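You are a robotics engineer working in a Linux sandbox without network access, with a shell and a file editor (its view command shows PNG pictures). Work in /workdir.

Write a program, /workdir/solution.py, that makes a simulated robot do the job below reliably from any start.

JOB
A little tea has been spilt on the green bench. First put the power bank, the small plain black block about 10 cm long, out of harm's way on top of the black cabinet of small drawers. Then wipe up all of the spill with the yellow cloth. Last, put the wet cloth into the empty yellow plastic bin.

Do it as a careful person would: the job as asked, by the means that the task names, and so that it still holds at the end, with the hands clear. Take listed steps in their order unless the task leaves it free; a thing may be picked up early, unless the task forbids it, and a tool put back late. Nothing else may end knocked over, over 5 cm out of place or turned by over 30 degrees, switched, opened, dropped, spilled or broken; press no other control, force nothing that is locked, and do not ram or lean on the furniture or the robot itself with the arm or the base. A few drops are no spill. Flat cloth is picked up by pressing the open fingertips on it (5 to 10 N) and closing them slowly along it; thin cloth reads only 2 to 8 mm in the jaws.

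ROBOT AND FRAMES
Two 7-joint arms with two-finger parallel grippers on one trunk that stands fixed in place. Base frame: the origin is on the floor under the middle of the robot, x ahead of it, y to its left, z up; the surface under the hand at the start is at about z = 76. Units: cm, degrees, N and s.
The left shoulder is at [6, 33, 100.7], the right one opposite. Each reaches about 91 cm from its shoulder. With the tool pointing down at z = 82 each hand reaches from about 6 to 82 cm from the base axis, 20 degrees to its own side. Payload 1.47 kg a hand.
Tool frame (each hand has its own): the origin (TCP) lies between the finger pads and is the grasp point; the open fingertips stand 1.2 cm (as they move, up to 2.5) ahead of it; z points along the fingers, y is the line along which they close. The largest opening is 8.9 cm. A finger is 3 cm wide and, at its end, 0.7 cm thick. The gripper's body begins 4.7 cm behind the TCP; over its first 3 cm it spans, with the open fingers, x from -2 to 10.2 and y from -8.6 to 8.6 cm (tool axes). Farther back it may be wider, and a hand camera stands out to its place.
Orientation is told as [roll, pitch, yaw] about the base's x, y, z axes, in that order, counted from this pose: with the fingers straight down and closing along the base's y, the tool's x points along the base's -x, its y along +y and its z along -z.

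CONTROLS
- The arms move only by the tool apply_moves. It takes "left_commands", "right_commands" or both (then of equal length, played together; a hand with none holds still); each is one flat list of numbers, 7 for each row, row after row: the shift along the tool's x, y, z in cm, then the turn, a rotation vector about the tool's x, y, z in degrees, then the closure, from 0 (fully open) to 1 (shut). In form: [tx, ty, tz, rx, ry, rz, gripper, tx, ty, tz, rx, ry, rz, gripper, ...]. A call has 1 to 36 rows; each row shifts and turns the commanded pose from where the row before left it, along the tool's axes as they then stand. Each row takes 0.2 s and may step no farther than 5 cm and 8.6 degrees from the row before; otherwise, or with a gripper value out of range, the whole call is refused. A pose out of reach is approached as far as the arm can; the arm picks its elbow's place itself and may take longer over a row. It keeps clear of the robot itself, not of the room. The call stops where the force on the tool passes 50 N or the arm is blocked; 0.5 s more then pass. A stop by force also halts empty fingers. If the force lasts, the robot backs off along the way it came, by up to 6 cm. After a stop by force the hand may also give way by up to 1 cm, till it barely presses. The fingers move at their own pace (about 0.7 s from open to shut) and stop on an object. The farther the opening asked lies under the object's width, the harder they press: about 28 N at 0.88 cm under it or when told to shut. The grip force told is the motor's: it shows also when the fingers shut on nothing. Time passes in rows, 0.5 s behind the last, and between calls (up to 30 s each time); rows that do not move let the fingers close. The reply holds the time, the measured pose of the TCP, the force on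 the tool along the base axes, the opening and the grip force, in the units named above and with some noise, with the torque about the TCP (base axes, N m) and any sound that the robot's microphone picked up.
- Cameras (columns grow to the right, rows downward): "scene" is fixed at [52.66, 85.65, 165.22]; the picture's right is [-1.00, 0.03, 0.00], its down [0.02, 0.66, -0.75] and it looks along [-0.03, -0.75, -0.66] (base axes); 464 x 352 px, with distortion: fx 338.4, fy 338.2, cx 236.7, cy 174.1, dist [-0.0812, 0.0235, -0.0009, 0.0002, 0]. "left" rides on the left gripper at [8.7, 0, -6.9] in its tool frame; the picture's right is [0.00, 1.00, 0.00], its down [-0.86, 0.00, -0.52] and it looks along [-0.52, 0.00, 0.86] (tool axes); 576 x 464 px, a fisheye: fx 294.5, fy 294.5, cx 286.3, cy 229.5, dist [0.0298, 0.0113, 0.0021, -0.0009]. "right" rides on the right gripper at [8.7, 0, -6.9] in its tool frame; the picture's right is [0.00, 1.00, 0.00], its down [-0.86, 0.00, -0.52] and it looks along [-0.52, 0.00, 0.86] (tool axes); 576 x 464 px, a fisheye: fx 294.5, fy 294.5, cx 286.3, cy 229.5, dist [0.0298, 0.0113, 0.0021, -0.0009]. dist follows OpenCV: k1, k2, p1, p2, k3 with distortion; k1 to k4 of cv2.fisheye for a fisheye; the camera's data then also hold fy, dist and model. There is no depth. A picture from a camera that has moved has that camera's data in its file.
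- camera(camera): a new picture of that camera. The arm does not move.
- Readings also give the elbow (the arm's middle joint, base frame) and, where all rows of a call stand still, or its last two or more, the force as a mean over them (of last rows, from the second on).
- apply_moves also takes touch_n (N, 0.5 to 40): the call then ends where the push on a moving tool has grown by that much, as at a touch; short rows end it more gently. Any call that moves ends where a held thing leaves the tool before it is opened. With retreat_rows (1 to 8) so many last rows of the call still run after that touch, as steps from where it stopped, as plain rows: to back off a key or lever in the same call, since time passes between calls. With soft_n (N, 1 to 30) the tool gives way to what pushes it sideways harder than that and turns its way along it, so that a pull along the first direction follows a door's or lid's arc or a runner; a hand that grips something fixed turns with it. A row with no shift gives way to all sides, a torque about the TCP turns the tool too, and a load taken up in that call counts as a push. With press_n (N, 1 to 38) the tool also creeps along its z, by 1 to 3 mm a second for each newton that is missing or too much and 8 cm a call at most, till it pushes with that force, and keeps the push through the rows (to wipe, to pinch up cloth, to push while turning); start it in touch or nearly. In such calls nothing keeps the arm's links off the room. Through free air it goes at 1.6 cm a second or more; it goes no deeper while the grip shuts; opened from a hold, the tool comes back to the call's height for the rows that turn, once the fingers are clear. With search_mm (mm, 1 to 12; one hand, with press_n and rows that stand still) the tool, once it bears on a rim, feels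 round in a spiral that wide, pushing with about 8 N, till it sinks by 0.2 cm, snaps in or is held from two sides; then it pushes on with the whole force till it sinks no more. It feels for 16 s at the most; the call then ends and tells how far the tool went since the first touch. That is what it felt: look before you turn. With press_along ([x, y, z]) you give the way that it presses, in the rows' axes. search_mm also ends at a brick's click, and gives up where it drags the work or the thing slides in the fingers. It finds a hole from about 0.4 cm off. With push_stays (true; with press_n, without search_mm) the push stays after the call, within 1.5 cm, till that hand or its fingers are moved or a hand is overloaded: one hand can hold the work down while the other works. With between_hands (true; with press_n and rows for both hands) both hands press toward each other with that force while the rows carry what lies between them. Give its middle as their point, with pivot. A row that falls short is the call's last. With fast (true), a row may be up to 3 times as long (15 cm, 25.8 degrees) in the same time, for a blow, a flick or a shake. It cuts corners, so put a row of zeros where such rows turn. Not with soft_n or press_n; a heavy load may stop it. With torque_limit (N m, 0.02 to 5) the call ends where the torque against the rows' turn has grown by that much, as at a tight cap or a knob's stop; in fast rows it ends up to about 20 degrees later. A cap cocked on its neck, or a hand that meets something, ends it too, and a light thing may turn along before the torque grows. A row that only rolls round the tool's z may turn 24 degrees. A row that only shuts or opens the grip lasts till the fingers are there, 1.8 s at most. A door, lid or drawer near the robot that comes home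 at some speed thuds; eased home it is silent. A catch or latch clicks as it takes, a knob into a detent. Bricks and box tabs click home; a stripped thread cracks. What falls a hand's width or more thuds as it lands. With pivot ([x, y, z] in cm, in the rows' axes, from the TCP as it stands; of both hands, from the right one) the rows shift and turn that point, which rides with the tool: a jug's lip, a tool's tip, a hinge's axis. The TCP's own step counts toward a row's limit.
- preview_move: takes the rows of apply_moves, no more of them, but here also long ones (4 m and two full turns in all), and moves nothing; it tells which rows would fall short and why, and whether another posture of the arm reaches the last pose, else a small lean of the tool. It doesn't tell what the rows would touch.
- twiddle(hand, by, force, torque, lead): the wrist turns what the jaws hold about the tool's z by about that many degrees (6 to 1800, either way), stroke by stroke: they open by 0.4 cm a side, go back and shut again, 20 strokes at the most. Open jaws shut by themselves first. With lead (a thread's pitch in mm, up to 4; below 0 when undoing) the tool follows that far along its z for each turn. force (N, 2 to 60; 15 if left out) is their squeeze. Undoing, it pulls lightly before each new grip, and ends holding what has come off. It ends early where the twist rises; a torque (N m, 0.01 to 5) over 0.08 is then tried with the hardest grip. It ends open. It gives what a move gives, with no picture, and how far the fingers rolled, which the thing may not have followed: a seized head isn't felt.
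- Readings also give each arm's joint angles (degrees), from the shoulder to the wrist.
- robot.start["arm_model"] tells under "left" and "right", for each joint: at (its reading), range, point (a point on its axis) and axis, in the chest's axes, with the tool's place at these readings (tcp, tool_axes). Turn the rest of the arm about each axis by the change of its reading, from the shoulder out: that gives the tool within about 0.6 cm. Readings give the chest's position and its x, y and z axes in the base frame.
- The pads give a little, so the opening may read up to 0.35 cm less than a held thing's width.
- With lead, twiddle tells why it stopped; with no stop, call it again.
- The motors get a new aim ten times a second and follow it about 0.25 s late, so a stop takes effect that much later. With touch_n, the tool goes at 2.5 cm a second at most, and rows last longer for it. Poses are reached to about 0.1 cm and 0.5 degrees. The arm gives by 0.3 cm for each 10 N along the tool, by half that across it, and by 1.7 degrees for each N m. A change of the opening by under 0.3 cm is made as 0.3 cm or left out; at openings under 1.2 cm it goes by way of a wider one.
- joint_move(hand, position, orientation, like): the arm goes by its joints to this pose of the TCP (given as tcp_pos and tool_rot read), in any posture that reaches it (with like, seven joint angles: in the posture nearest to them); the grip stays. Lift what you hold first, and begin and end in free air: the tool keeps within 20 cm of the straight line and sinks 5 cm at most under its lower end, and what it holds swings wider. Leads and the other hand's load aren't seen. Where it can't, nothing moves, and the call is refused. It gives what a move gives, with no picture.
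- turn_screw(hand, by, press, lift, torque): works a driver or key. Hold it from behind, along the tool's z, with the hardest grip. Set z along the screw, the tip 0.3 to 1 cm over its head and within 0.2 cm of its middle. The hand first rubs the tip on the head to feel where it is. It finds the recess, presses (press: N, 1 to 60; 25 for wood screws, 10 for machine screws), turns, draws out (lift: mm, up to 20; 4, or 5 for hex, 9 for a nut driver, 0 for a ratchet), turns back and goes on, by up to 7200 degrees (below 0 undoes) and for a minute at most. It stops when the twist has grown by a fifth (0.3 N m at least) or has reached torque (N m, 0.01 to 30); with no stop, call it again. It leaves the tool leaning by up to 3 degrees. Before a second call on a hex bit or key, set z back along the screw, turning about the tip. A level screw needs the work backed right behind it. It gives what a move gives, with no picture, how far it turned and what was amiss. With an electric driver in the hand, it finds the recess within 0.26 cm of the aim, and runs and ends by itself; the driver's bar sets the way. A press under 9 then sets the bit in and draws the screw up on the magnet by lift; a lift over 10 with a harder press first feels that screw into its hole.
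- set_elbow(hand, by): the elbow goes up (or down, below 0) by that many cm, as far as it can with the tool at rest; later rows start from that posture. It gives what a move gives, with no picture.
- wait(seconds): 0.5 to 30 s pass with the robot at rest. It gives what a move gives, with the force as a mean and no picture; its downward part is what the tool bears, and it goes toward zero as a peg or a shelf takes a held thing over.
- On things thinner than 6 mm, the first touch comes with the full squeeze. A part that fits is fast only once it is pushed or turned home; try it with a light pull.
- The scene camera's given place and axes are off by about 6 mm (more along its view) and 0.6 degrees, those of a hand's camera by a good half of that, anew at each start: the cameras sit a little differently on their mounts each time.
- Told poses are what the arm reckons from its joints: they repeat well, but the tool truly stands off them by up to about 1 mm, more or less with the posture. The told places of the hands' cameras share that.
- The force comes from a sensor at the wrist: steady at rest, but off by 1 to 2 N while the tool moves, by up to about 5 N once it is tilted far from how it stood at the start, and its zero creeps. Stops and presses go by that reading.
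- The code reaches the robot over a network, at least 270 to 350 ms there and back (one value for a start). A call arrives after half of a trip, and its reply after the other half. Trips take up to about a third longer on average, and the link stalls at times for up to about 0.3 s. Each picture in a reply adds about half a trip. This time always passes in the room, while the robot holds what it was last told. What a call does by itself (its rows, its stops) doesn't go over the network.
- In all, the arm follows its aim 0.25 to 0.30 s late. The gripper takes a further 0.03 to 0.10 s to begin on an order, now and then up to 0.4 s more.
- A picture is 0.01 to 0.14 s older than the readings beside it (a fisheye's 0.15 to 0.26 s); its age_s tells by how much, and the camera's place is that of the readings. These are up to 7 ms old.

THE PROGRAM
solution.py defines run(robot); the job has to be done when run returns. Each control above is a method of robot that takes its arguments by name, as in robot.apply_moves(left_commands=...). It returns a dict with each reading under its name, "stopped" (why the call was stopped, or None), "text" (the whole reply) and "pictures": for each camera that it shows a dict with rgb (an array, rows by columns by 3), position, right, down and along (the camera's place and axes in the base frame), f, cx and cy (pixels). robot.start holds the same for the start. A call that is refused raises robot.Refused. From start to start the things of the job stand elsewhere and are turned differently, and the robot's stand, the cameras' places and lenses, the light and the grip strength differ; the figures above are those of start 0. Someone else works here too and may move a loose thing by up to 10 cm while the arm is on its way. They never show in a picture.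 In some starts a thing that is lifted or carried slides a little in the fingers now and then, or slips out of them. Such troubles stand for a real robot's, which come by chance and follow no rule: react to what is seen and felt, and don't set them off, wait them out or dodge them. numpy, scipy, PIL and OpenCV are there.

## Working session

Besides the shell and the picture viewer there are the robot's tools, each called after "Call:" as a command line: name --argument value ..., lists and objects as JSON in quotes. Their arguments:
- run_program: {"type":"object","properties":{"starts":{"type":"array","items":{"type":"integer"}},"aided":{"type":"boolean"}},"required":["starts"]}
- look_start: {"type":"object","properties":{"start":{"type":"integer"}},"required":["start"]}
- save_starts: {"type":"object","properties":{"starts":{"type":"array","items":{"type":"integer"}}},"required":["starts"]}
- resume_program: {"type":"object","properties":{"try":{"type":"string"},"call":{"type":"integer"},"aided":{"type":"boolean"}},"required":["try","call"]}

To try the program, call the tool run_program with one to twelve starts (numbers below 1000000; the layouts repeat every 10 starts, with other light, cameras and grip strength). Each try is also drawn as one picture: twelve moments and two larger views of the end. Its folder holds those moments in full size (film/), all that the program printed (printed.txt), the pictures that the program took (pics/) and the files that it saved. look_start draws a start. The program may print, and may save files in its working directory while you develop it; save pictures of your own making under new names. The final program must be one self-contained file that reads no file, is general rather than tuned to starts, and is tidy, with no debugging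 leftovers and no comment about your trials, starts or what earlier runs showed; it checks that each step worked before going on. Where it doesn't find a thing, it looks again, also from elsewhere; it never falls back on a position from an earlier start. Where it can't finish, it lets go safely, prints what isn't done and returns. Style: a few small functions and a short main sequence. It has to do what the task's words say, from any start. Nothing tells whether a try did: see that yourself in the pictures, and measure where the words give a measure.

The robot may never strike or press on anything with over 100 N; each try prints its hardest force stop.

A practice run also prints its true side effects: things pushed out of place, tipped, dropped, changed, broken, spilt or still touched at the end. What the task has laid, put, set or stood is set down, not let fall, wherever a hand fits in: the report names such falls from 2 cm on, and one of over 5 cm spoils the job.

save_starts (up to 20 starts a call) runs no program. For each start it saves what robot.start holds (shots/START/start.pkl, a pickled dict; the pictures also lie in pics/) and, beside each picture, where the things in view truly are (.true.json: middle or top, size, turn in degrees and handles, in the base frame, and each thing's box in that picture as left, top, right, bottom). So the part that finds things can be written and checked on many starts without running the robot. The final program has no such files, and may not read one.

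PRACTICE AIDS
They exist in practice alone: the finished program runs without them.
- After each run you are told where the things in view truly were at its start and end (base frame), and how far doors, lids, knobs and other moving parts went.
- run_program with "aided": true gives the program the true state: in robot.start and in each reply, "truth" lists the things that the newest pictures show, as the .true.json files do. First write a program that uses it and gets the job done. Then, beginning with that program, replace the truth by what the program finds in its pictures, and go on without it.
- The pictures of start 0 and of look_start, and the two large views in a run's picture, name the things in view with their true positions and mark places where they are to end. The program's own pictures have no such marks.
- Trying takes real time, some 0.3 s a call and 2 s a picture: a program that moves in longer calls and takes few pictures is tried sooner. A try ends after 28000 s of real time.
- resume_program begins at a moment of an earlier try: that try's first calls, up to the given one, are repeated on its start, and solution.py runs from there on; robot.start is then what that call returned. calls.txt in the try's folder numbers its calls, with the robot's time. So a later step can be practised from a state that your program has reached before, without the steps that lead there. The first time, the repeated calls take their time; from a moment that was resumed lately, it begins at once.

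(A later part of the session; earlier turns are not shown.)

```bash
cd /workdir && sed -n 460,900p dev/main.py
```

```text
    def make_way_for(self, hand):
        for other in self.hands:
            if other is not hand:
                self.park(other)

    def park(self, hand):
        rest = Pose(36, 36 * hand.side, 120, 90 * hand.side, 0)
        if apart(hand.pose, rest) > 2:
            self.travel(hand, rest)

    def search(self, hand, finder, what):
        """Look for a thing from where the hand is, then from elsewhere."""
        for pose in [None, *lookouts(hand)]:
            if pose:
                self.travel(hand, pose)
            view = hand.look()
            self.bin = find_bin(view) or self.bin
            found = finder(view)
            if found is not None:
                return found
        raise Trouble(f"{what} is nowhere to be seen")


def lookouts(hand):
    """High poses from which a hand's camera looks over the bench."""
    places = ((50, 18, 180, 35), (36, 14, 180, 20), (52, 0, 180, 35), (54, 34, 180, 35), (40, 20, 270, 10), (40, 4, 90, 10))
    return [hand.unwound(Pose(x, y * hand.side, 118, yaw * hand.side, pitch)) for x, y, yaw, pitch in places]


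def best(plans, what):
    plan = max(plans, key=lambda p: p.score, default=None)
    if plan is None:
        raise Trouble(f"there is no room to {what}")
    return plan.pose


def survey(robot, hands):
    """Find all the things of the job, looking from more places until none is missing."""
    room = Room(hands)
    views = [hand.view(robot.start) for hand in hands]
    for hand, other in (hands, hands[::-1]):
        other.move(Pose(36, 36 * other.side, 120, 90 * other.side, 0))
        for pose in lookouts(hand):
            hand.move(pose)
            views.append(hand.look())
            room.cabinet = room.cabinet or find_cabinet(views[-1])
            for view in views:
                room.note(view)
            if all(thing is not None for thing in (room.cabinet, room.bin, room.bank, room.cloth, room.spill)):
                room.chart(views)
                return room
    raise Trouble("not all the things of the job can be seen")


# ---------------------------------------------------------------- the power bank

def grasp_pose(hand, bank, yaw, pitch, slide=0.0, gap=0.25, floor=BENCH):
    """The pose that holds the bank by its long sides, with the fingertips that gap above its underside."""
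    tilt = np.radians(pitch)
    x, y = bank[:2] + heading(yaw) * (slide + 0.65 * np.sin(tilt))
    z = floor + gap + tip_reach(BANK_SIZE[1]) * np.cos(tilt) + 1.5 * abs(np.sin(tilt))
    return hand.unwound(Pose(x, y, z, yaw, pitch))


def held_bank(pose, bank):
    return (corners(bank) - pose[:3]) @ tool_axes(pose.yaw, pose.pitch)


def above_cabinet(pose):
    """The poses by which a leaning hand comes in over the cabinet's top."""
    x, y = pose[:2] + 3 * heading(pose.yaw)
    return pose._replace(x=x, y=y, z=pose.z + 4), raised(pose, 2.5)


def cabinet_places(room, hand):
    """Poses in which this hand can set the bank down; a small lean and the top's middle are best."""
    cabinet = room.cabinet
    outward = wrap(cabinet.yaw + 90, 180)
    for lean, along, nearer in product((52, 55, 58), range(-14, 15), (0.2, 0.9, 1.6)):
        spot = cabinet[:2] + heading(cabinet.yaw) * along - heading(outward) * nearer
        yaw = outward + np.clip(wrap(hand.bearing(spot) - outward), -15, 15)
        pose = grasp_pose(hand, Box(*spot, yaw, BANK_SIZE), yaw + 180, lean, floor=CABINET_TOP)
        if all(hand.slack(p) > 0.3 for p in above_cabinet(pose)):
            yield Plan(-lean / 3 - (along / 9) ** 2 - nearer, pose)


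def floor_space(room, bank):
    """How far the bank and the fingers beside it are from anything that lies on the bench."""
    points = to_base(Pose(bank.x, bank.y, BENCH, bank.yaw, 0), block((-4, 4), (-4, 4), (0, 0)))
    flat = (room.cloth, outline(room.spill))
    return min(value_at(room.litter, points).min(), *(box_distance(box, points).min() for box in flat))


def leaning_grasps(room, hand, bank, lean):
    """Grasps from which the bank can go straight on to the cabinet."""
    bearing = hand.bearing(bank)
    for yaw in (bank.yaw, bank.yaw + 180):
        if abs(wrap(yaw - 180 - bearing)) < 30 and abs(bearing) < 35 and apart(bank, hand.shoulder) > 52:
            pose = grasp_pose(hand, bank, yaw, lean)
            gap = min(room.clearance(hand, pose, BANK_OPENING), floor_space(room, bank))
            if gap > 2.0:
                yield Plan(gap, pose)


def steep_grasps(room, hand, bank):
    """Grasps from above, with the fingertips high enough to pass over a cord."""
    for flip, pitch, slide in product((0, 180), (0, -15, 15, 30), (0, -1, 1, -2, 2)):
        pose = grasp_pose(hand, bank, bank.yaw + flip, pitch, slide, gap=0.7)
        gap = min(room.clearance(hand, raised(pose, by), BANK_OPENING) for by in (0, 8))
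        if gap > 0.3:
            yield Plan(min(gap, 3.5) - abs(pitch) / 60 - 0.3 * abs(slide) - abs(pose.yaw - hand.pose.yaw) / 1000, pose)


def resting_places(room, hand, lean):
    """Poses that lay the held bank on bare bench, pointing the way that the leaning hand needs."""
    offset = in_frame_of(room.bank._replace(yaw=hand.pose.yaw), np.array(hand.pose))
    for x, y in product(range(50, 74, 2), range(-40, 42, 2)):
        spot = Box(x, y, hand.bearing((x, y)), BANK_SIZE)
        if floor_space(room, spot) < 3.5 or apart(spot, hand.shoulder) < 56:
            continue
        for grasp, flip in product(leaning_grasps(room, hand, spot, lean), (0, 180)):
            yaw = spot.yaw + flip
            pose = hand.unwound(Pose(*(spot[:2] + heading(yaw) * offset[0]), hand.pose.z, yaw, hand.pose.pitch))
            gap = min(grasp.score, *(room.clearance(hand, raised(pose, by), BANK_OPENING) for by in (0, 8)))
            if gap > 3.0:
                yield Plan(min(gap, 6) - apart(spot, room.bank) / 30 - abs(pose.yaw - hand.pose.yaw) / 300, pose)


def plan_grasp(room, hand, lean):
    return best(list(leaning_grasps(room, hand, room.bank, lean)) or steep_grasps(room, hand, room.bank), "take the power bank")


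def holds_bank(hand):
    return abs(hand.opening - BANK_SIZE[1]) < 0.6


def take_bank(room, hand, lean):
    """Come near, look again until the bank is where the plan has it, then grip it."""
    def sighting(view):
        return find_bank(view, room.cabinet)

    room.make_way_for(hand)
    hand.release(BANK_OPENING, rows=1)
    for _ in range(5):
        room.travel(hand, raised(plan_grasp(room, hand, lean), 8))
        room.bank = room.search(hand, sighting, "the power bank")
        pose = plan_grasp(room, hand, lean)
        change = np.abs(np.subtract(raised(pose, 8), hand.pose))
        if change[:3].max() < 2.5 and change[3:].max() < 16:
            break
    else:
        raise Trouble("the power bank does not stay in one place")

    hand.move(raised(pose, 3.5))
    blocked = hand.feel(pose, force=6)
    now = None if blocked else sighting(hand.look())
    if blocked or now and apart(now, room.bank) > 1.5:
        hand.move(raised(hand.pose, 8))
        raise Trouble("the power bank is not between the fingers")
    hand.grip(4.0)
    hand.grip(0.0, rows=1)
    hand.load = held_bank(hand.pose, room.bank)
    if not holds_bank(hand):
        raise Trouble("the fingers did not close on the power bank")


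def set_down(hand, pose, opening):
    """Lower what is held until it rests at about that pose, and let go."""
    if not hand.feel(raised(pose, -1.5), force=5, step=0.3):
        raise Trouble("nothing bears what the hand sets down")
    hand.release(opening)


def turn_bank(room, hand, lean):
    """Lay the held bank where and how the leaning hand can take it."""
    pose = best(resting_places(room, hand, lean), "lay the power bank down")
    hand.move(raised(hand.pose, 5), step=1.5)
    room.travel(hand, raised(pose, 5))
    hand.move(raised(pose, 1.5))
    if not holds_bank(hand):
        raise Trouble("the power bank slipped")
    room.bank = Box(*to_base(pose, hand.load).mean(0)[:2], pose.yaw, BANK_SIZE)
    set_down(hand, pose, BANK_OPENING)
    hand.move(raised(hand.pose, 8))


def lay_bank_on_cabinet(room, hand, place):
    """Carry the bank up over the free bench, then in over the cabinet, and set it down."""
    high, low = above_cabinet(place)
    hand.move(raised(hand.pose, 5), step=1.5)
    before = high._replace(x=min(hand.pose.x, place.x - 20), y=hand.pose.y)
    for stop in (before, high):
        room.travel(hand, stop)
        if not holds_bank(hand):
            raise Trouble("the power bank slipped")
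    hand.look()
    hand.feel(low, force=5, step=1.0)
    set_down(hand, place, BANK_OPENING)
    hand.look()
    hand.move(raised(hand.pose, 2.5), high, step=1.5)
    hand.look()
    room.travel(hand, lookouts(hand)[0])
    if find_bank(hand.look(), room.cabinet):
        raise Trouble("the power bank is still on the bench")


def put_bank_away(room):
    hand = min(room.hands, key=lambda hand: (not any(cabinet_places(room, hand)), apart(room.bank, hand.shoulder)))
    place = best(cabinet_places(room, hand), "reach the cabinet's top")
    for _ in range(3):
        take_bank(room, hand, place.pitch)
        if hand.pose.pitch > 45:
            return lay_bank_on_cabinet(room, hand, place)
        turn_bank(room, hand, place.pitch)
    raise Trouble("the power bank cannot be laid so that the leaning hand takes it")


# ---------------------------------------------------------------- the cloth

def holds_cloth(hand):
    return 0.12 < hand.opening < 3.0


def bin_poses(room, hand):
    """Poses with the shut hand lengthwise in the bin and its fingertips just above the floor."""
    for flip, shift, pitch in product((0, 180), (1.7, 0.5, 3.0), (0, 12, -12)):
        yaw = room.bin.yaw + flip
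        pose = hand.unwound(Pose(*(room.bin[:2] + heading(yaw) * shift), BENCH + 4.2, yaw, pitch))
        gap = min(room.clearance(hand, raised(pose, by), 1.0, HELD_CLOTH) for by in (0, 8, 16))
        if gap > 0.3:
            yield Plan(min(gap, 1.7) - abs(pitch) / 50 - abs(shift - 1.7) / 10 - abs(pose.yaw - hand.pose.yaw) / 2000, pose)


def pinches(room, hand):
    """Poses that set the open fingertips on the cloth, square to its edges where there is room."""
    cloth = room.cloth
    oblong = cloth.size[0] - cloth.size[1]
    for turn in range(0, 360, 15):
        pose = hand.unwound(Pose(cloth.x, cloth.y, BENCH + 1.6, cloth.yaw + turn, 0))
        gap = min(room.clearance(hand, raised(pose, by), WIDE_OPEN) for by in (0, 10))
        effort = abs(wrap(turn, 90)) / 30 + oblong * abs(wrap(turn, 180)) / 300 + abs(pose.yaw - hand.pose.yaw) / 1000
        if gap > 0.5:
            yield Plan(min(gap, 4) - effort, pose)


def take_cloth(room, hand):
    """Come near, look again until the cloth is where the plan has it, then pinch it up."""
    room.make_way_for(hand)
    hand.release(WIDE_OPEN, rows=1)
    for _ in range(5):
        room.travel(hand, raised(best(pinches(room, hand), "take the cloth"), 9))
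        room.cloth = room.search(hand, lambda view: find_cloth(view, room.bin), "the cloth")
        pose = best(pinches(room, hand), "take the cloth")
        if apart(pose, hand.pose) < 2.5 and abs(pose.yaw - hand.pose.yaw) < 20:
            break
    else:
        raise Trouble("the cloth does not stay in one place")
    hand.move(raised(pose, 3))
    hand.feel(raised(pose, -1.5), force=4, step=0.3)
    hand.send(hand.still(5), press_n=7)
    for _ in range(6):
        if not hand.grip(0.0, rows=int(2.7 * hand.opening) + 1, press_n=7):
            break
    hand.move(raised(hand.pose, 8), step=1.5)
    hand.load = HELD_CLOTH
    if not holds_cloth(hand):
        raise Trouble("the fingers did not catch the cloth")


def wiping_paths(room, hand, wet):
    """Zigzags that drag the cloth broadside over the wet area, in lanes narrower than a fingertip."""
    for yaw in range(-105, 106, 15):
        extent = in_frame_of(Box(0, 0, yaw, None), GRID[wet])
        low, high = extent.min(0) - [1.0, 3.5], extent.max(0) + [1.0, 3.5]
        lanes = np.linspace(low[0], high[0], int((high[0] - low[0]) / 1.6) + 2)
        ends = [(a, b) for i, a in enumerate(lanes) for b in (low[1], high[1])[::(-1) ** i]]
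        path = [Pose(*(heading(yaw) * a + heading(yaw + 90) * b), BENCH + 3.0, yaw, 0) for a, b in ends]
        path = [p._replace(yaw=hand.unwound(path[0]).yaw) for p in path]
        gap = min(room.clearance(hand, p) for p in path[:2] + path[-2:])
        space = min(value_at(room.litter, to_base(p, HELD_CLOTH)).min() for p in path)
        if gap > 0.5:
            yield Plan(min(gap, 4) + min(space, 2) - len(lanes) / 4 - abs(path[0].yaw - hand.pose.yaw) / 300, path)


def wipe(room, hand, wet):
    """One round of strokes, there and back. Returns the map of what the cloth has passed over."""
    path = best(wiping_paths(room, hand, wet), "wipe")
    room.travel(hand, raised(path[0], 4))
    hand.feel(raised(path[0], -1.5), force=3, step=0.4)
    hand.send(hand.still(3), press_n=6)
    for goal in path[1:] + path[-2::-1]:
        hand.send(hand.rows_along([goal._replace(z=hand.pose.z)], step=1.0), press_n=6)
        if not holds_cloth(hand):
            break
    hand.move(raised(hand.pose, 8), step=2.0)
    if not holds_cloth(hand):
        raise Trouble("the cloth slipped")
    return distance_to(filled(np.array(path))) < 4


def tea_left(room, hand, area):
    """The map of the drops that the camera, looking down past the cloth, still finds in the area."""
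    middle, yaw = GRID[area].mean(0), hand.pose.yaw
    drops, checked = np.zeros(SHAPE, bool), ~area
    for ahead in (13, 4, 21, -4):
        pose = Pose(*(middle + heading(yaw) * ahead), BENCH + 23, yaw, 0)
        if room.clearance(hand, pose) > 2:
            room.travel(hand, pose)
            view = hand.look()
            drops |= sum(blobs((view.olive > 0.07) & area, 0.12), drops)
            checked = checked | view.seen
            if share(checked, area) > 0.95:
                return drops
    raise Trouble("the wiped place cannot be seen")


def wipe_spill(room, hand):
    if not len(hand.load):
        take_cloth(room, hand)
    wet, area = room.spill, distance_to(room.spill) < 4
    for _ in range(5):
        area |= wipe(room, hand, wet)
        wet = tea_left(room, hand, area)
        if not wet.any():
            return
    raise Trouble("some tea is still on the bench")


def put_cloth_in_bin(room, hand):
    if not len(hand.load):
        take_cloth(room, hand)
    for _ in range(5):
        room.travel(hand, raised(best(bin_poses(room, hand), "reach into the bin"), 17))
        if not holds_cloth(hand):
            raise Trouble("the cloth slipped")
        _, now = fit_bin(hand.look(), room.bin)
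        if apart(now, room.bin) < 2 and abs(now.yaw - room.bin.yaw) < 6:
            break
        room.bin = room.search(hand, find_bin, "the bin")
    else:
        raise Trouble("the bin does not stay in one place")
    room.bin = now
    pose = best(bin_poses(room, hand), "reach into the bin")
    hand.move(raised(pose, 15))
    hand.feel(raised(pose, -1.5), force=4, step=0.6)
    if hand.pose.z > pose.z + 2:
        hand.move(raised(pose, 17))
        raise Trouble("the hand met something on its way into the bin")
    hand.release(3.2, rows=8)
    hand.look()
    hand.move(raised(hand.pose, 6), step=0.6)
    hand.look()
    hand.move(raised(pose, 17), step=1.5)
    hand.look()


# ---------------------------------------------------------------- the job

def let_go(hand):
    """Set down whatever the shut hand still holds, open it and draw back."""
    hand.send(hand.still(3))
    if hand.opening > 0.12:
        hand.feel(hand.pose._replace(z=BENCH + 1), force=5, step=0.6)
    hand.release(min(hand.opening + 3, WIDE_OPEN))
    hand.feel(hand.pose._replace(z=max(hand.pose.z + 3, BENCH + 10)), force=10, step=1.0)


def persist(room, step, *arguments, tries=8):
    """Run a step; after trouble, empty the hands safely and begin it anew."""
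    for left in reversed(range(tries)):
        try:
            return step(room, *arguments)
        except Trouble as trouble:
            print("trouble:", trouble)
            for hand in room.hands:
                if hand.closure == 1:
                    let_go(hand)
            if not left:
                raise


def cloth_hand(room):
    """The hand that best reaches the cloth, the spill and the bin."""
    places = (room.cloth, room.bin, GRID[room.spill].mean(0))
    return min(room.hands, key=lambda hand: max(apart(place, hand.shoulder) for place in places))


def run(robot):
    hands = [Hand(robot, "left"), Hand(robot, "right")]
    to_do = ["put the power bank on the cabinet", "wipe up the spill", "put the cloth in the bin"]
    try:
        room = survey(robot, hands)
        persist(room, put_bank_away)
        to_do.pop(0)
        hand = cloth_hand(room)
        persist(room, wipe_spill, hand)
        to_do.pop(0)
        persist(room, put_cloth_in_bin, hand)
        to_do.pop(0)
        room.park(hand)
    except (Trouble, robot.Refused) as trouble:
        print("Stopped:", trouble)
    print("Not done: " + "; ".join(to_do) if to_do else "The job is done.")
```

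```bash
cd /workdir && cat dev/trace.py dev/mk.sh dev/ed.py dev/off.py dev/t6.py dev/mont.py; ls runs shots | head -100
```

```text
# ---- development tracing
import builtins as _b
_log = []
def print(*a):
    if not _log: _log.append(open('trace.txt', 'w'))
    _b.print(*a, file=_log[0], flush=True)
    if str(a[0])[:4] in ('trou', 'Stop', 'Not ', 'The '): _b.print(*a)
def _fmt(v):
    if isinstance(v, Box): return 'Box(%.2f %.2f %.1f %s)' % (v.x, v.y, v.yaw, np.round(v.size, 1) if v.size[2] == 0 else '')
    if isinstance(v, Pose): return 'Pose(%.2f %.2f %.2f %.1f %.1f)' % tuple(v)
    if isinstance(v, list): return '%d x %s' % (len(v), _fmt(v[0]))
    if isinstance(v, np.ndarray) and v.shape == SHAPE: return 'map(%.2f cm2 at %s)' % (v.sum() * CELL ** 2, np.round(GRID[v].mean(0), 1) if v.any() else '')
    return str(v)
def _wrap(name):
    f = globals()[name]
    def g(*a, **k):
        r = f(*a, **k); print('  ', name, [x for x in a if isinstance(x, str)] or '', '->', _fmt(r)); return r
    globals()[name] = g
for _n in 'find_cabinet find_bin find_bank find_cloth find_spill best tea_left'.split(): _wrap(_n)
_run = run
def run(robot):
    am, cam = robot.apply_moves, robot.camera
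    count = [0]
    class Proxy:
        start, Refused = robot.start, robot.Refused
        def apply_moves(self, **k):
            r = am(**k); count[0] += 1; h = 'left' if 'left_commands' in k else 'right'
            print('%d t%.0f %s n%d %s' % (count[0], r['time_s'], h[0], len(k[h + '_commands']) // 7, {a: b for a, b in k.items() if 'comm' not in a} or ''), r[h + '_tcp_pos'], r[h + '_tool_rot'], 'o', r[h + '_opening'], 'F', r[h + '_wrist_force'], 'j', [int(j) for j in r[h + '_joint angles']], (r['stopped'] or '').split('): ')[-1][:40], [l for l in r['text'].split('\n') if any(w in l for w in ('sound', 'short', 'heard'))] or '')
            return r
        def camera(self, **k):
            r = cam(**k); count[0] += 1
            print(count[0], 'camera', k['camera'], [(t['name'][:10], t['centre'], t.get('yaw')) for t in r.get('truth', []) if t['name'] in ('power bank', 'parts bin', 'microfibre cloth')] or ''); return r
        def __getattr__(self, n):
            f = getattr(robot, n)
            def g(**k):
                count[0] += 1; print(count[0], n, k); return f(**k)
            return g
    _run(Proxy())
cd /workdir; cat dev/main.py dev/trace.py > solution.py; python3 -c "import solution" && echo ok
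class Ed:
    def __init__(s,path='/workdir/dev/main.py'): s.path=path; s.t=open(path).read()
    def rep(s,a,b):
        assert s.t.count(a)==1,(s.t.count(a),a)
        s.t=s.t.replace(a,b)
    def between(s,a,b,new):
        i=s.t.index(a); j=s.t.index(b,i+1); s.t=s.t[:i]+new+s.t[j:]
    def save(s): open(s.path,'w').write(s.t)
"""offline helpers"""
import sys, numpy as np, cv2, json
sys.path.insert(0,'/workdir/dev')
import main as M
from vis import load
def pose_of(pic):
    r,d,a=(np.array(pic[k]) for k in('right','down','along'))
    # tool axes from camera axes
    C=np.array([[0,1,0],[-0.857,0,-0.515],[-0.515,0,0.857]])  # rows: cam axes in tool
    R=np.array([r,d,a]).T@C
    tcp=pic['position']-R@np.array([8.7,0,-6.9])
    return tcp,R
def view(path,opening=7.8,load_=None):
    pic=load(path); tcp,R=pose_of(pic)
    parts=M.finger_parts(opening)+([load_] if load_ is not None else [])
    return M.View(pic,[p@R.T+tcp for p in parts]),pic
def show(v,boxes=(),out='/tmp/v.png'):
    im=np.zeros((*M.SHAPE,3),np.uint8)
    im[v.seen]=(90,90,160); im[v.green]=(0,130,0); im[v.yellow]=(0,220,220); im[v.grey]=(128,128,128); im[v.olive>0.1]=(255,0,255)
    for b in boxes:
        if b is None: continue
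        s=v.shadow(b); cs,_=cv2.findContours(np.uint8(s),0,1); cv2.drawContours(im,cs,-1,(255,255,255),1)
    im=im[::-1,::-1]
    if out: cv2.imwrite(out,im)
    return im
from off import *
import glob
def edges(pic,level):
    px=M.to_pixels(pic,np.dstack([M.GRID,np.full(M.SHAPE,level)]))
    g=cv2.GaussianBlur(np.log(np.float32(pic['rgb']).mean(2)+15),(0,0),1.3)
    e=np.hypot(*np.gradient(g))
    e=cv2.dilate(e,np.ones((3,3),np.uint8))
    return cv2.remap(e,px,None,cv2.INTER_LINEAR)
def pick(run,cond):
    return [f for f in sorted(glob.glob(f'../runs/{run}/pics/*_left.png')+glob.glob(f'../runs/{run}/pics/*_right.png')) if cond(*pose_of(load(f)),f)]
if __name__=='__main__':
  ims=[];ims2=[]
  for run in ('010_start0','011_start0','012_start5','012_start7'):
    f=pick(run,lambda t,R,f:t[0]>75 and t[2]>112)[-1]; p=load(f); t,_=pose_of(p)
    e=edges(p,108.2); c=np.int32((t[:2]+[3,0]-M.ORIGIN)/M.CELL)
    ims.append(cv2.resize(np.uint8(np.clip(e*3000,0,255))[c[0]-75:c[0]+75,c[1]-75:c[1]+75][::-1,::-1],None,fx=3,fy=3,interpolation=0))
  for run,k in (('011_start0',-1),('012_start7',-1),('012_start5',-1),('011_start0',0)):
    f=pick(run,lambda t,R,f:t[0]>55 and 96<t[2]<98 and 'right' in f)[k]; p=load(f); t,_=pose_of(p)
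    e=edges(p,76); c=np.int32((t[:2]-M.ORIGIN)/M.CELL)
    ims2.append(cv2.resize(np.uint8(np.clip(e*3000,0,255))[c[0]-75:c[0]+75,c[1]-75:c[1]+75][::-1,::-1],None,fx=3,fy=3,interpolation=0))
  cv2.imwrite('/tmp/v.png',np.vstack([np.hstack(ims),np.hstack(ims2)]))
import sys,cv2,numpy as np
out=sys.argv[1]; cols=int(sys.argv[2]); ims=[]
for f in sys.argv[3:]:
    im=cv2.imread(f); im=cv2.resize(im,(576,464)); cv2.putText(im,f.split('/')[-1],(5,20),0,0.6,(0,0,255),2); ims.append(im)
while len(ims)%cols: ims.append(ims[0]*0)
cv2.imwrite(out,np.vstack([np.hstack(ims[i:i+cols]) for i in range(0,len(ims),cols)]))
runs:
002_start0
003_start0
004_start0
007_start0
008_start0
009_start0
010_start0
011_start0
012_start1
012_start3
012_start5
012_start7

shots:
0
1
10
11
12
13
14
15
16
17
18
19
2
20
21
22
23
24
25
26
27
28
29
3
30
31
32
33
34
35
36
37
38
39
4
40
41
42
43
44
45
46
47
48
49
5
50
51
52
53
54
55
56
57
58
59
6
7
8
9
```

View /workdir/start0/pics/000_scene.png

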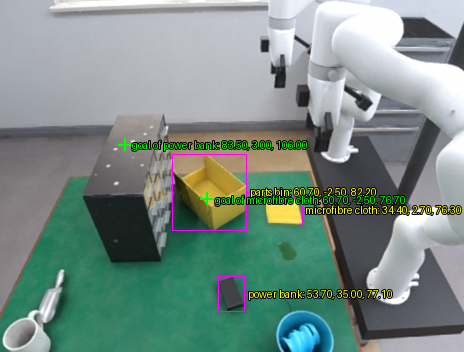

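```bash
cd /workdir && ls runs/012_start7 runs/012_start7/pics && cat runs/012_start7/trace.txt | cut -c1-210 | head -120; cat dev/t4.py dev/fk.py
```

```text
runs/012_start7:
calls.txt
film
film.png
pics
printed.txt
solution.py
trace.txt

runs/012_start7/pics:
000_left.json
000_left.png
000_right.json
000_right.png
000_scene.json
000_scene.png
004_left.json
004_left.png
008_left.json
008_left.png
012_left.json
012_left.png
027_left.json
027_left.png
031_left.json
031_left.png
046_left.json
046_left.png
050_left.json
050_left.png
058_left.json
058_left.png
064_left.json
064_left.png
066_left.json
066_left.png
069_left.json
069_left.png
074_right.json
074_right.png
111_right.json
111_right.png
113_right.json
113_right.png
115_right.json
115_right.png
120_right.json
120_right.png
123_right.json
123_right.png
125_right.json
125_right.png
1 t5 r n19  [35.95, -36.02, 120.0] [-0.1, 0.2, -89.8] o 8.88 F [-0.1, -0.3, -0.1] j [21, -29, -17, 103, -8, 104, -85]  
2 t13 l n36  [50.03, 17.98, 117.99] [-0.2, 35.1, 179.8] o 8.88 F [0.0, 0.5, -0.1] j [-4, -28, 21, 120, 0, 52, 18]  
3 camera left [('power bank', [57.2, 9.9, 77.1], -154.0), ('microfibre', [39.4, -7.3, 76.3], None), ('parts bin', [59.5, -18.4, 82.2], 80.0)]
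   find_cabinet  -> Box(87.62 -8.27 89.6 )
   find_bin  -> None
   find_bank  -> Box(57.71 9.45 206.1 )
   find_spill  -> map(21.68 cm2 at [40.5  9.8])
   find_bin  -> Box(60.49 -18.61 350.1 )
   find_bank  -> Box(57.69 9.67 30.0 )
   find_cloth  -> Box(40.10 -7.40 90.0 [12.8 12.2  0. ])
   find_bin  -> Box(58.81 -18.16 -9.9 )
   find_bank  -> Box(56.90 9.75 205.3 )
   find_cloth  -> None
   best ["reach the cabinet's top"] -> Pose(86.33 5.87 108.82 164.6 52.0)
4 t19 l n4  [50.02, 17.98, 118.0] [-0.2, 35.1, 179.8] o 7.8 F [-0.1, 0.7, -0.1] j [-4, -28, 21, 120, 0, 52, 18]  
   best ['take the power bank'] -> Pose(56.90 9.75 78.96 205.3 0.0)
5 t23 l n13  [56.88, 9.76, 86.98] [0.0, -0.1, -154.6] o 7.8 F [0.1, 0.6, 0.3] j [-3, 26, 31, 103, -16, 55, 60]  
6 camera left [('power bank', [57.2, 9.9, 77.1], -154.0), ('microfibre', [39.4, -7.3, 76.3], None), ('parts bin', [59.5, -18.4, 82.2], 80.0)]
   find_bin  -> None
   find_bank  -> Box(56.83 9.50 207.6 )
   best ['take the power bank'] -> Pose(56.83 9.50 78.96 207.6 0.0)
7 t26 l n4  [56.82, 9.48, 82.47] [0.0, -0.1, -152.4] o 7.8 F [-0.3, 0.5, -0.2] j [-2, 30, 30, 105, -19, 49, 65]  
8 t29 l n10 {'touch_n': 6} [56.77, 9.49, 78.92] [0.0, -0.1, -152.4] o 7.8 F [-0.2, 0.1, 0.1] j [0, 34, 28, 105, -21, 45, 66]  
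9 camera left [('power bank', [57.2, 9.9, 77.1], -154.0), ('microfibre', [39.4, -7.3, 76.3], None), ('parts bin', [59.5, -18.4, 82.2], 80.0)]
   find_bank  -> Box(56.84 9.65 26.8 )
10 t33 l n7  [56.78, 9.41, 78.97] [-0.1, -0.1, -152.4] o 5.01 F [-1.1, 0.6, 0.6] j [0, 34, 28, 105, -21, 45, 67]  
11 t34 l n4  [56.78, 9.42, 78.97] [-0.1, -0.1, -152.4] o 5.01 F [-1.1, 0.2, 0.1] j [0, 34, 28, 105, -21, 45, 66]  
   best ['lay the power bank down'] -> Pose(57.93 10.03 78.97 156.1 -0.1)
12 t37 l n6  [56.77, 9.42, 83.94] [0.0, -0.1, -152.3] o 0.0 F [-0.3, 0.4, -0.2] j [-2, 28, 30, 104, -18, 51, 64] the held thing left the tool; the comman 
13 t40 l n12  [57.93, 9.96, 83.92] [0.0, -0.1, 156.2] o 0.0 F [-0.4, 0.2, -0.1] j [-8, 32, 38, 101, -24, 54, 16]  
14 t42 l n4  [57.91, 10.08, 80.61] [0.0, 0.0, 156.2] o 0.0 F [-0.9, 0.3, 2.8] j [-7, 35, 36, 103, -26, 50, 17]  
trouble: the power bank slipped
15 t43 l n3  [57.91, 10.08, 80.61] [0.0, 0.0, 156.2] o 0.0 F [-0.8, 0.5, 2.5] j [-7, 35, 36, 103, -26, 50, 17]  
16 t46 l n7  [57.96, 10.08, 80.66] [-0.1, 0.2, 156.2] o 3.0 F [1.3, 0.5, 3.6] j [-8, 36, 37, 103, -28, 50, 18]  
17 t50 l n8 {'touch_n': 10} [57.92, 10.09, 85.87] [-0.1, 0.1, 156.2] o 3.0 F [-0.2, 0.1, 0.1] j [-10, 31, 40, 101, -23, 56, 15]  
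   best ["reach the cabinet's top"] -> Pose(86.33 5.87 108.82 164.6 52.0)
18 t52 l n4  [57.91, 10.09, 85.85] [-0.1, 0.1, 156.2] o 7.76 F [0.0, 0.2, 0.0] j [-10, 31, 40, 101, -23, 56, 15]  
   best ['take the power bank'] -> Pose(56.83 9.50 78.96 207.6 0.0)
19 t56 l n12  [56.87, 9.52, 86.92] [0.0, -0.1, -152.4] o 7.76 F [-0.1, 0.4, 0.0] j [-2, 26, 30, 103, -15, 55, 62]  
20 camera left [('power bank', [57.3, 9.6, 77.1], -152.0), ('microfibre', [39.4, -7.3, 76.3], None), ('parts bin', [59.5, -18.4, 82.2], 80.0)]
   find_bin  -> None
   find_bank  -> Box(56.93 9.11 26.8 )
   best ['take the power bank'] -> Pose(56.93 9.11 78.96 206.8 0.0)
21 t59 l n4  [56.85, 9.11, 82.45] [-0.2, -0.3, -153.4] o 7.76 F [0.0, 0.0, -0.2] j [-1, 31, 30, 104, -19, 50, 64]  
22 t62 l n9 {'touch_n': 6} [56.96, 9.07, 78.98] [0.1, 0.0, -152.9] o 7.76 F [0.0, 0.3, 0.0] j [0, 34, 28, 105, -22, 45, 66]  
23 camera left [('power bank', [57.3, 9.6, 77.1], -152.0), ('microfibre', [39.4, -7.3, 76.3], None), ('parts bin', [59.5, -18.4, 82.2], 80.0)]
   find_bank  -> Box(57.17 9.42 207.6 )
24 t66 l n7  [56.95, 9.11, 79.0] [0.1, 0.0, -152.8] o 5.01 F [-0.1, 0.8, 0.1] j [0, 34, 28, 105, -22, 46, 66]  
25 t68 l n4  [56.95, 9.11, 79.0] [0.1, 0.0, -152.9] o 5.01 F [0.3, -0.1, 0.2] j [0, 34, 28, 105, -22, 46, 66]  
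   best ['lay the power bank down'] -> Pose(58.02 9.99 79.00 156.1 0.0)
26 t70 l n6  [56.98, 9.06, 84.01] [0.1, 0.0, -152.9] o 5.01 F [0.1, 0.2, -2.1] j [-1, 29, 30, 103, -18, 51, 64]  
27 t74 l n12  [58.02, 9.99, 83.97] [-0.1, 0.0, 155.9] o 5.01 F [0.1, 0.1, -1.9] j [-9, 33, 39, 101, -25, 54, 16]  
28 t75 l n4  [57.97, 10.02, 80.5] [-0.1, 0.0, 156.3] o 5.01 F [-0.2, 0.4, -1.9] j [-8, 36, 37, 102, -27, 50, 18]  
29 t78 l n13 {'touch_n': 5} [58.03, 9.96, 79.01] [-0.1, 0.0, 156.3] o 5.01 F [0.3, 0.2, -0.7] j [-7, 37, 36, 102, -28, 48, 18] the force on the tool changed by as much 
30 t80 l n7  [58.03, 9.96, 79.02] [0.0, 0.0, 156.3] o 7.8 F [0.0, 0.5, 0.3] j [-7, 37, 36, 102, -28, 48, 18]  
31 t82 l n5  [58.01, 9.98, 87.01] [0.0, 0.1, 156.3] o 7.8 F [-0.2, 0.3, -0.3] j [-9, 30, 39, 100, -22, 57, 14]  
32 t84 l n4  [58.01, 9.98, 87.0] [0.0, 0.1, 156.3] o 7.8 F [0.0, 0.3, -0.4] j [-9, 30, 39, 100, -22, 57, 14]  
   best ['take the power bank'] -> Pose(57.54 10.22 78.82 156.1 52.0)
33 t88 l n12  [57.54, 10.22, 86.82] [0.2, 52.0, 156.1] o 7.8 F [-0.4, 0.7, -0.2] j [47, 22, -28, 142, -15, -36, 18]  
34 camera left [('power bank', [58.6, 9.7, 77.1], 157.0), ('microfibre', [39.4, -7.3, 76.3], None), ('parts bin', [59.5, -18.4, 82.2], 80.0)]
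   find_bin  -> None
   find_bank  -> Box(58.02 9.88 -22.1 )
   best ['take the power bank'] -> Pose(57.55 10.07 78.82 157.9 52.0)
35 t91 l n4  [57.54, 10.12, 82.32] [-0.2, 52.1, 157.9] o 7.8 F [-0.3, 1.0, -0.1] j [48, 31, -27, 141, -9, -42, 19]  
36 t94 l n9 {'touch_n': 6} [57.53, 10.03, 78.87] [-0.3, 52.0, 157.5] o 7.8 F [-0.2, 0.6, 0.0] j [46, 38, -25, 138, -8, -47, 20]  
37 camera left [('power bank', [58.6, 9.7, 77.1], 157.0), ('microfibre', [39.4, -7.3, 76.3], None), ('parts bin', [59.5, -18.4, 82.2], 80.0)]
   find_bank  -> None
38 t98 l n7  [57.51, 10.02, 78.91] [-0.3, 51.5, 157.6] o 5.01 F [0.2, 1.3, -0.4] j [46, 38, -25, 138, -8, -46, 20]  
39 t99 l n4  [57.51, 10.02, 78.91] [-0.2, 51.6, 157.6] o 5.01 F [-1.4, 1.1, 1.4] j [46, 38, -25, 138, -8, -46, 20]  
40 t101 l n6  [57.49, 10.09, 83.86] [0.0, 51.5, 157.8] o 5.01 F [-0.4, 1.0, -1.6] j [47, 27, -26, 141, -9, -39, 18]  
41 t105 l n12  [57.38, 10.21, 112.8] [0.0, 52.2, 164.3] o 5.01 F [0.0, 0.7, -2.0] j [130, 37, -114, 125, 61, 27, -33]  
42 t108 l n11  [83.5, 6.67, 112.81] [0.5, 52.1, 165.3] o 5.01 F [0.0, 0.7, -1.7] j [49, 53, -61, 56, 60, 40, -20]  
43 camera left [('power bank', [84.4, 6.2, 110.1], 165.0), ('microfibre', [39.4, -7.3, 76.3], None), ('parts bin', [59.5, -18.4, 82.2], 80.0)]
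44 t112 l n6 {'touch_n': 5} [86.31, 5.85, 111.36] [-0.3, 51.9, 164.2] o 5.01 F [0.1, 0.6, -1.4] j [38, 61, -59, 39, 59, 44, -14]  
45 t114 l n16 {'touch_n': 5} [86.27, 5.88, 109.98] [-0.3, 51.8, 164.2] o 5.01 F [-0.6, 0.5, -1.3] j [40, 60, -58, 43, 60, 42, -16] the force on the tool changed by as much 
46 t118 l n7  [86.27, 5.9, 110.03] [-0.1, 52.0, 164.3] o 7.72 F [-0.2, 0.6, -0.3] j [40, 60, -58, 43, 60, 41, -16]  
47 camera left [('power bank', [87.2, 5.4, 107.1], 164.0), ('microfibre', [39.4, -7.3, 76.3], None), ('parts bin', [59.5, -18.4, 82.2], 80.0)]
48 t120 l n6  [83.48, 6.72, 112.83] [-0.1, 51.9, 164.4] o 7.72 F [0.0, 0.7, -0.2] j [48, 52, -59, 55, 58, 40, -20]  
49 camera left [('power bank', [87.2, 5.4, 107.1], 164.0), ('microfibre', [39.4, -7.3, 76.3], None), ('parts bin', [59.5, -18.4, 82.2], 80.0)]
50 t125 l n14  [49.98, 17.87, 117.87] [0.4, 35.1, -179.8] o 7.72 F [0.2, 1.1, -0.2] j [129, 48, -132, 118, 40, 63, -10]  
51 camera left [('power bank', [87.2, 5.4, 107.1], 164.0), ('microfibre', [39.4, -7.3, 76.3], None), ('parts bin', [59.5, -18.4, 82.2], 80.0)]
   find_bank  -> None
52 t131 l n20  [35.96, 35.96, 120.15] [0.2, -0.1, 90.4] o 7.72 F [0.1, 0.2, -0.2] j [136, 31, -157, 103, 11, 105, -110]  
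53 t132 r n4  [35.95, -36.01, 120.0] [-0.1, 0.2, -89.8] o 8.88 F [0.3, 0.1, -0.6] j [21, -29, -17, 103, -8, 104, -85]  
   best ['take the cloth'] -> Pose(40.10 -7.40 77.60 0.0 0.0)
54 t137 r n19  [40.09, -7.39, 86.59] [-0.2, 0.1, 0.0] o 8.88 F [-0.1, -0.1, -0.4] j [49, 0, -12, 134, 0, 45, -143]  
55 camera right [('power bank', [87.2, 5.4, 107.1], 164.0), ('microfibre', [39.4, -7.3, 76.3], None), ('parts bin', [59.5, -18.4, 82.2], 80.0)]
   find_bin  -> None
   find_cloth  -> Box(39.69 -7.45 175.6 [12.9 12.3  0. ])
   best ['take the cloth'] -> Pose(39.69 -7.45 77.60 -4.4 0.0)
56 t140 r n5  [39.67, -7.45, 80.58] [0.2, -0.1, -4.4] o 8.88 F [0.4, 0.0, -0.4] j [48, 7, -11, 138, 2, 34, -140]  
57 t143 r n17 {'touch_n': 4} [39.71, -7.44, 77.59] [0.1, -0.1, -4.5] o 8.88 F [-0.7, -0.4, 2.3] j [47, 12, -10, 138, 4, 29, -141] the force on the tool changed by as much 
58 t145 r n5 {'press_n': 7} [39.72, -7.41, 77.53] [0.1, -0.1, -4.5] o 8.92 F [-2.0, -1.3, 7.2] j [47, 12, -10, 138, 4, 29, -141]  
59 t152 r n28 {'press_n': 7} [39.84, -7.3, 78.81] [0.2, -0.3, -4.2] o 0.85 F [0.6, 0.4, 7.2] j [47, 10, -10, 138, 3, 31, -141]  
60 t154 r n8  [39.74, -7.4, 86.44] [0.0, 0.1, -4.2] o 0.85 F [0.0, 0.2, -0.6] j [46, 0, -9, 135, 0, 44, -138]  
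   best ['wipe'] -> 10 x Pose(39.44 2.05 79.00 15.0 0.0)
61 t157 r n6  [39.47, 2.06, 82.99] [-0.2, 0.1, 14.5] o 0.81 F [0.0, 0.0, -0.4] j [49, 14, -3, 123, 1, 42, -148]  
62 t160 r n16 {'touch_n': 3} [39.53, 2.1, 79.01] [-0.2, 0.0, 14.9] o 0.81 F [0.1, 0.0, 1.5] j [48, 18, -2, 124, 1, 36, -149] the force on the tool changed by as much 
63 t161 r n3 {'press_n': 6} [39.54, 2.07, 78.88] [0.0, -0.2, 15.4] o 0.81 F [0.3, -0.5, 4.9] j [48, 18, -2, 125, 1, 35, -149]  
64 t165 r n15 {'press_n': 6} [36.02, 15.52, 78.85] [-0.2, -0.2, 14.8] o 0.81 F [1.2, -3.8, 6.1] j [56, 32, 1, 103, -1, 44, -135]  
65 t166 r n2 {'press_n': 6} [36.84, 16.37, 78.84] [0.3, 0.6, 15.0] o 0.81 F [-3.4, -2.2, 6.3] j [55, 34, 2, 100, 0, 45, -136]  
66 t170 r n15 {'press_n': 6} [41.04, 2.83, 78.81] [0.5, -0.5, 15.0] o 0.81 F [-1.0, 4.0, 5.7] j [43, 21, 1, 122, 0, 36, -148]  
67 t172 r n2 {'press_n': 6} [42.22, 2.69, 78.8] [-0.3, 0.2, 15.2] o 0.81 F [-5.2, 0.3, 7.9] j [43, 22, 1, 119, -1, 38, -149]  
68 t176 r n15 {'press_n': 6} [39.27, 16.15, 78.8] [-0.3, -0.3, 14.6] o 0.81 F [2.0, -3.3, 5.4] j [52, 36, 4, 97, -4, 46, -135]  
69 t177 r n2 {'press_n': 6} [39.86, 17.15, 78.81] [0.1, 0.5, 15.1] o 0.81 F [-2.6, -3.4, 6.2] j [51, 38, 5, 93, -4, 48, -136]  
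70 t181 r n15 {'press_n': 6} [43.96, 3.66, 78.8] [0.4, -0.4, 15.2] o 0.81 F [-0.6, 4.0, 5.5] j [38, 25, 5, 115, -3, 38, -148]  
71 t182 r n2 {'press_n': 6} [45.17, 3.55, 78.78] [-0.3, 0.2, 15.3] o 0.81 F [-5.0, -0.1, 8.2] j [37, 27, 5, 112, -4, 41, -149]  
72 t186 r n15 {'press_n': 6} [42.35, 16.92, 78.8] [-0.4, -0.3, 14.6] o 0.81 F [0.9, -3.6, 5.2] j [48, 40, 7, 89, -7, 50, -136]  
73 t190 r n14 {'press_n': 6} [45.03, 4.26, 78.81] [0.9, -0.3, 15.4] o 0.81 F [0.2, 4.3, 6.3] j [34, 27, 9, 112, -5, 40, -148]  
74 t191 r n2 {'press_n': 6} [44.19, 3.1, 78.82] [-0.2, 0.0, 14.5] o 0.81 F [3.0, 2.6, 5.7] j [35, 25, 8, 115, -6, 39, -146]  
75 t195 r n15 {'press_n': 6} [40.17, 16.55, 78.81] [-0.8, 0.3, 15.0] o 0.81 F [1.7, -3.0, 5.0] j [46, 38, 11, 93, -9, 49, -133]  
76 t196 r n2 {'press_n': 6} [38.9, 16.73, 78.81] [0.3, -0.2, 15.0] o 0.81 F [3.5, 0.0, 4.8] j [46, 37, 11, 96, -9, 47, -132]  
77 t200 r n15 {'press_n': 6} [42.01, 3.34, 78.81] [0.7, 0.0, 15.4] o 0.81 F [-1.5, 4.5, 6.7] j [32, 23, 13, 119, -7, 37, -145]  
78 t202 r n2 {'press_n': 6} [41.15, 2.21, 78.82] [-0.2, -0.1, 14.8] o 0.81 F [3.3, 2.2, 5.2] j [32, 21, 12, 122, -8, 37, -144]  
79 t205 r n15 {'press_n': 6} [37.31, 15.78, 78.82] [-0.7, 0.2, 14.7] o 0.81 F [1.5, -3.5, 5.4] j [44, 35, 14, 100, -12, 46, -129]  
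80 t207 r n2 {'press_n': 6} [35.77, 15.99, 78.83] [0.2, 0.1, 15.0] o 0.81 F [3.0, 0.2, 3.8] j [44, 33, 15, 102, -11, 45, -128]  
81 t211 r n15 {'press_n': 6} [39.18, 2.4, 78.83] [0.5, -0.1, 15.6] o 0.81 F [-1.0, 4.1, 6.1] j [30, 19, 16, 125, -8, 35, -142]  
82 t213 r n7  [39.2, 2.09, 86.42] [-0.4, 0.3, 15.4] o 0.81 F [-0.1, 0.0, -0.7] j [28, 10, 19, 122, -5, 48, -145]  
83 t216 r n10  [53.18, 13.11, 98.96] [0.0, -0.1, 15.3] o 0.81 F [-0.3, 0.1, -0.8] j [35, 43, 17, 52, -11, 85, -146]  
84 camera right [('power bank', [87.2, 5.4, 107.1], 164.0), ('microfibre', [52.8, 13.1, 96.6], None), ('parts bin', [59.5, -18.4, 82.2], 80.0)]
from off import *
import pickle,time
def truth(i):
    t={}
    for c in ['scene','left','right']:
        for x in json.load(open(f'/workdir/shots/{i}/pics/000_{c}.true.json'))['things']: t[x['name']]=x
    return t
def views(i):
    s=pickle.load(open(f'/workdir/shots/{i}/start.pkl','rb'))
    return [M.View(s['pictures'][h],[p@M.tool_axes(0,0).T+s[h+'_tcp_pos'] for p in M.finger_parts(8.9)]) for h in('left','right')]
if __name__=='__main__':
  for i in range(20):
    t=truth(i)['parts bin']; out=[]
    for v in views(i):
        t0=time.time(); b=M.find_bin(v); dt=time.time()-t0
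        out.append('None %.1fs'%dt if b is None else '%5.2f %5.2f %6.1f seen %.2f y %.2f %.1fs'%(b.x-t['centre'][0],b.y-t['centre'][1],M.wrap(b.yaw-t['yaw']+90),M.share(v.seen,v.bin_shadow(b)),M.share(v.yellow,v.bin_shadow(b)&v.seen),dt))
    print(i,t['centre'],t['yaw'],' | '.join(out))
  v,p=view('../runs/008_start0/pics/030_left.png'); print(M.find_bin(v))
import pickle,numpy as np
from scipy.spatial.transform import Rotation as R
import main as M
m=pickle.load(open('/workdir/shots/0/start.pkl','rb'))['arm_model']['left']
def fk(q):
    T=np.eye(4); pts=[]
    for a,p,ax,v in zip(m['at'],m['point'],m['axis'],q):
        r=R.from_rotvec(np.radians(v-a)*np.array(ax)).as_matrix(); A=np.eye(4); A[:3,:3]=r; A[:3,3]=p-r@p; pts.append(T[:3,:3]@p+T[:3,3]+[0,0,100.7]); T=T@A
    return T[:3,:3]@m['tcp']+T[:3,3]+[0,0,100.7], T[:3,:3]@np.array(m['tool_axes']).T, pts
from scipy.optimize import least_squares
def ik(pose,like):
    def f(q):
        p,A,_=fk(q); return np.r_[(p-pose[:3])*100,R.from_matrix(A@M.tool_axes(pose.yaw,pose.pitch).T).as_rotvec(degrees=True)*100,(q-like)*.1]
    return least_squares(f,like).x
def like(p):
    b=np.degrees(np.arctan2(p.y-33,p.x-6)); return np.array([-b,0,0,128,0,0,p.yaw-180-b])
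def path(q0,q1):
    print(np.int32(q0),'->',np.int32(q1))
    for t in np.linspace(0,1,7):
        p,A,pts=fk(q0+(q1-q0)*t); print('   ',np.round(p,1),np.round(R.from_matrix(A*[-1,1,-1]).as_euler('xyz',degrees=True)),'wrist',np.round(pts[4]))
if __name__=='__main__':
    P=M.Pose
    for a,b in ((P(61,28,86,175,52),P(61,28,113,175,52)),(P(69,22,86,170,52),P(62,22,113,170,52)),(P(57,10,86,180,52),P(57,10,113,165,52))):
        path(ik(a,like(a)),ik(b,like(b)))
    b=P(63,32,90,180,52); path(np.array([-107,33,112,124,-43,21,13.]),ik(b,like(b)))
    b=P(57,10,90,157,52); path(np.array([130, 37, -114, 125, 61, 27, -33.]),ik(b,like(b)))
    b=P(62,21,90,170,52); path(np.array([72, -32, -33, 117, -43, 65, 49.]),ik(b,like(b)))
```

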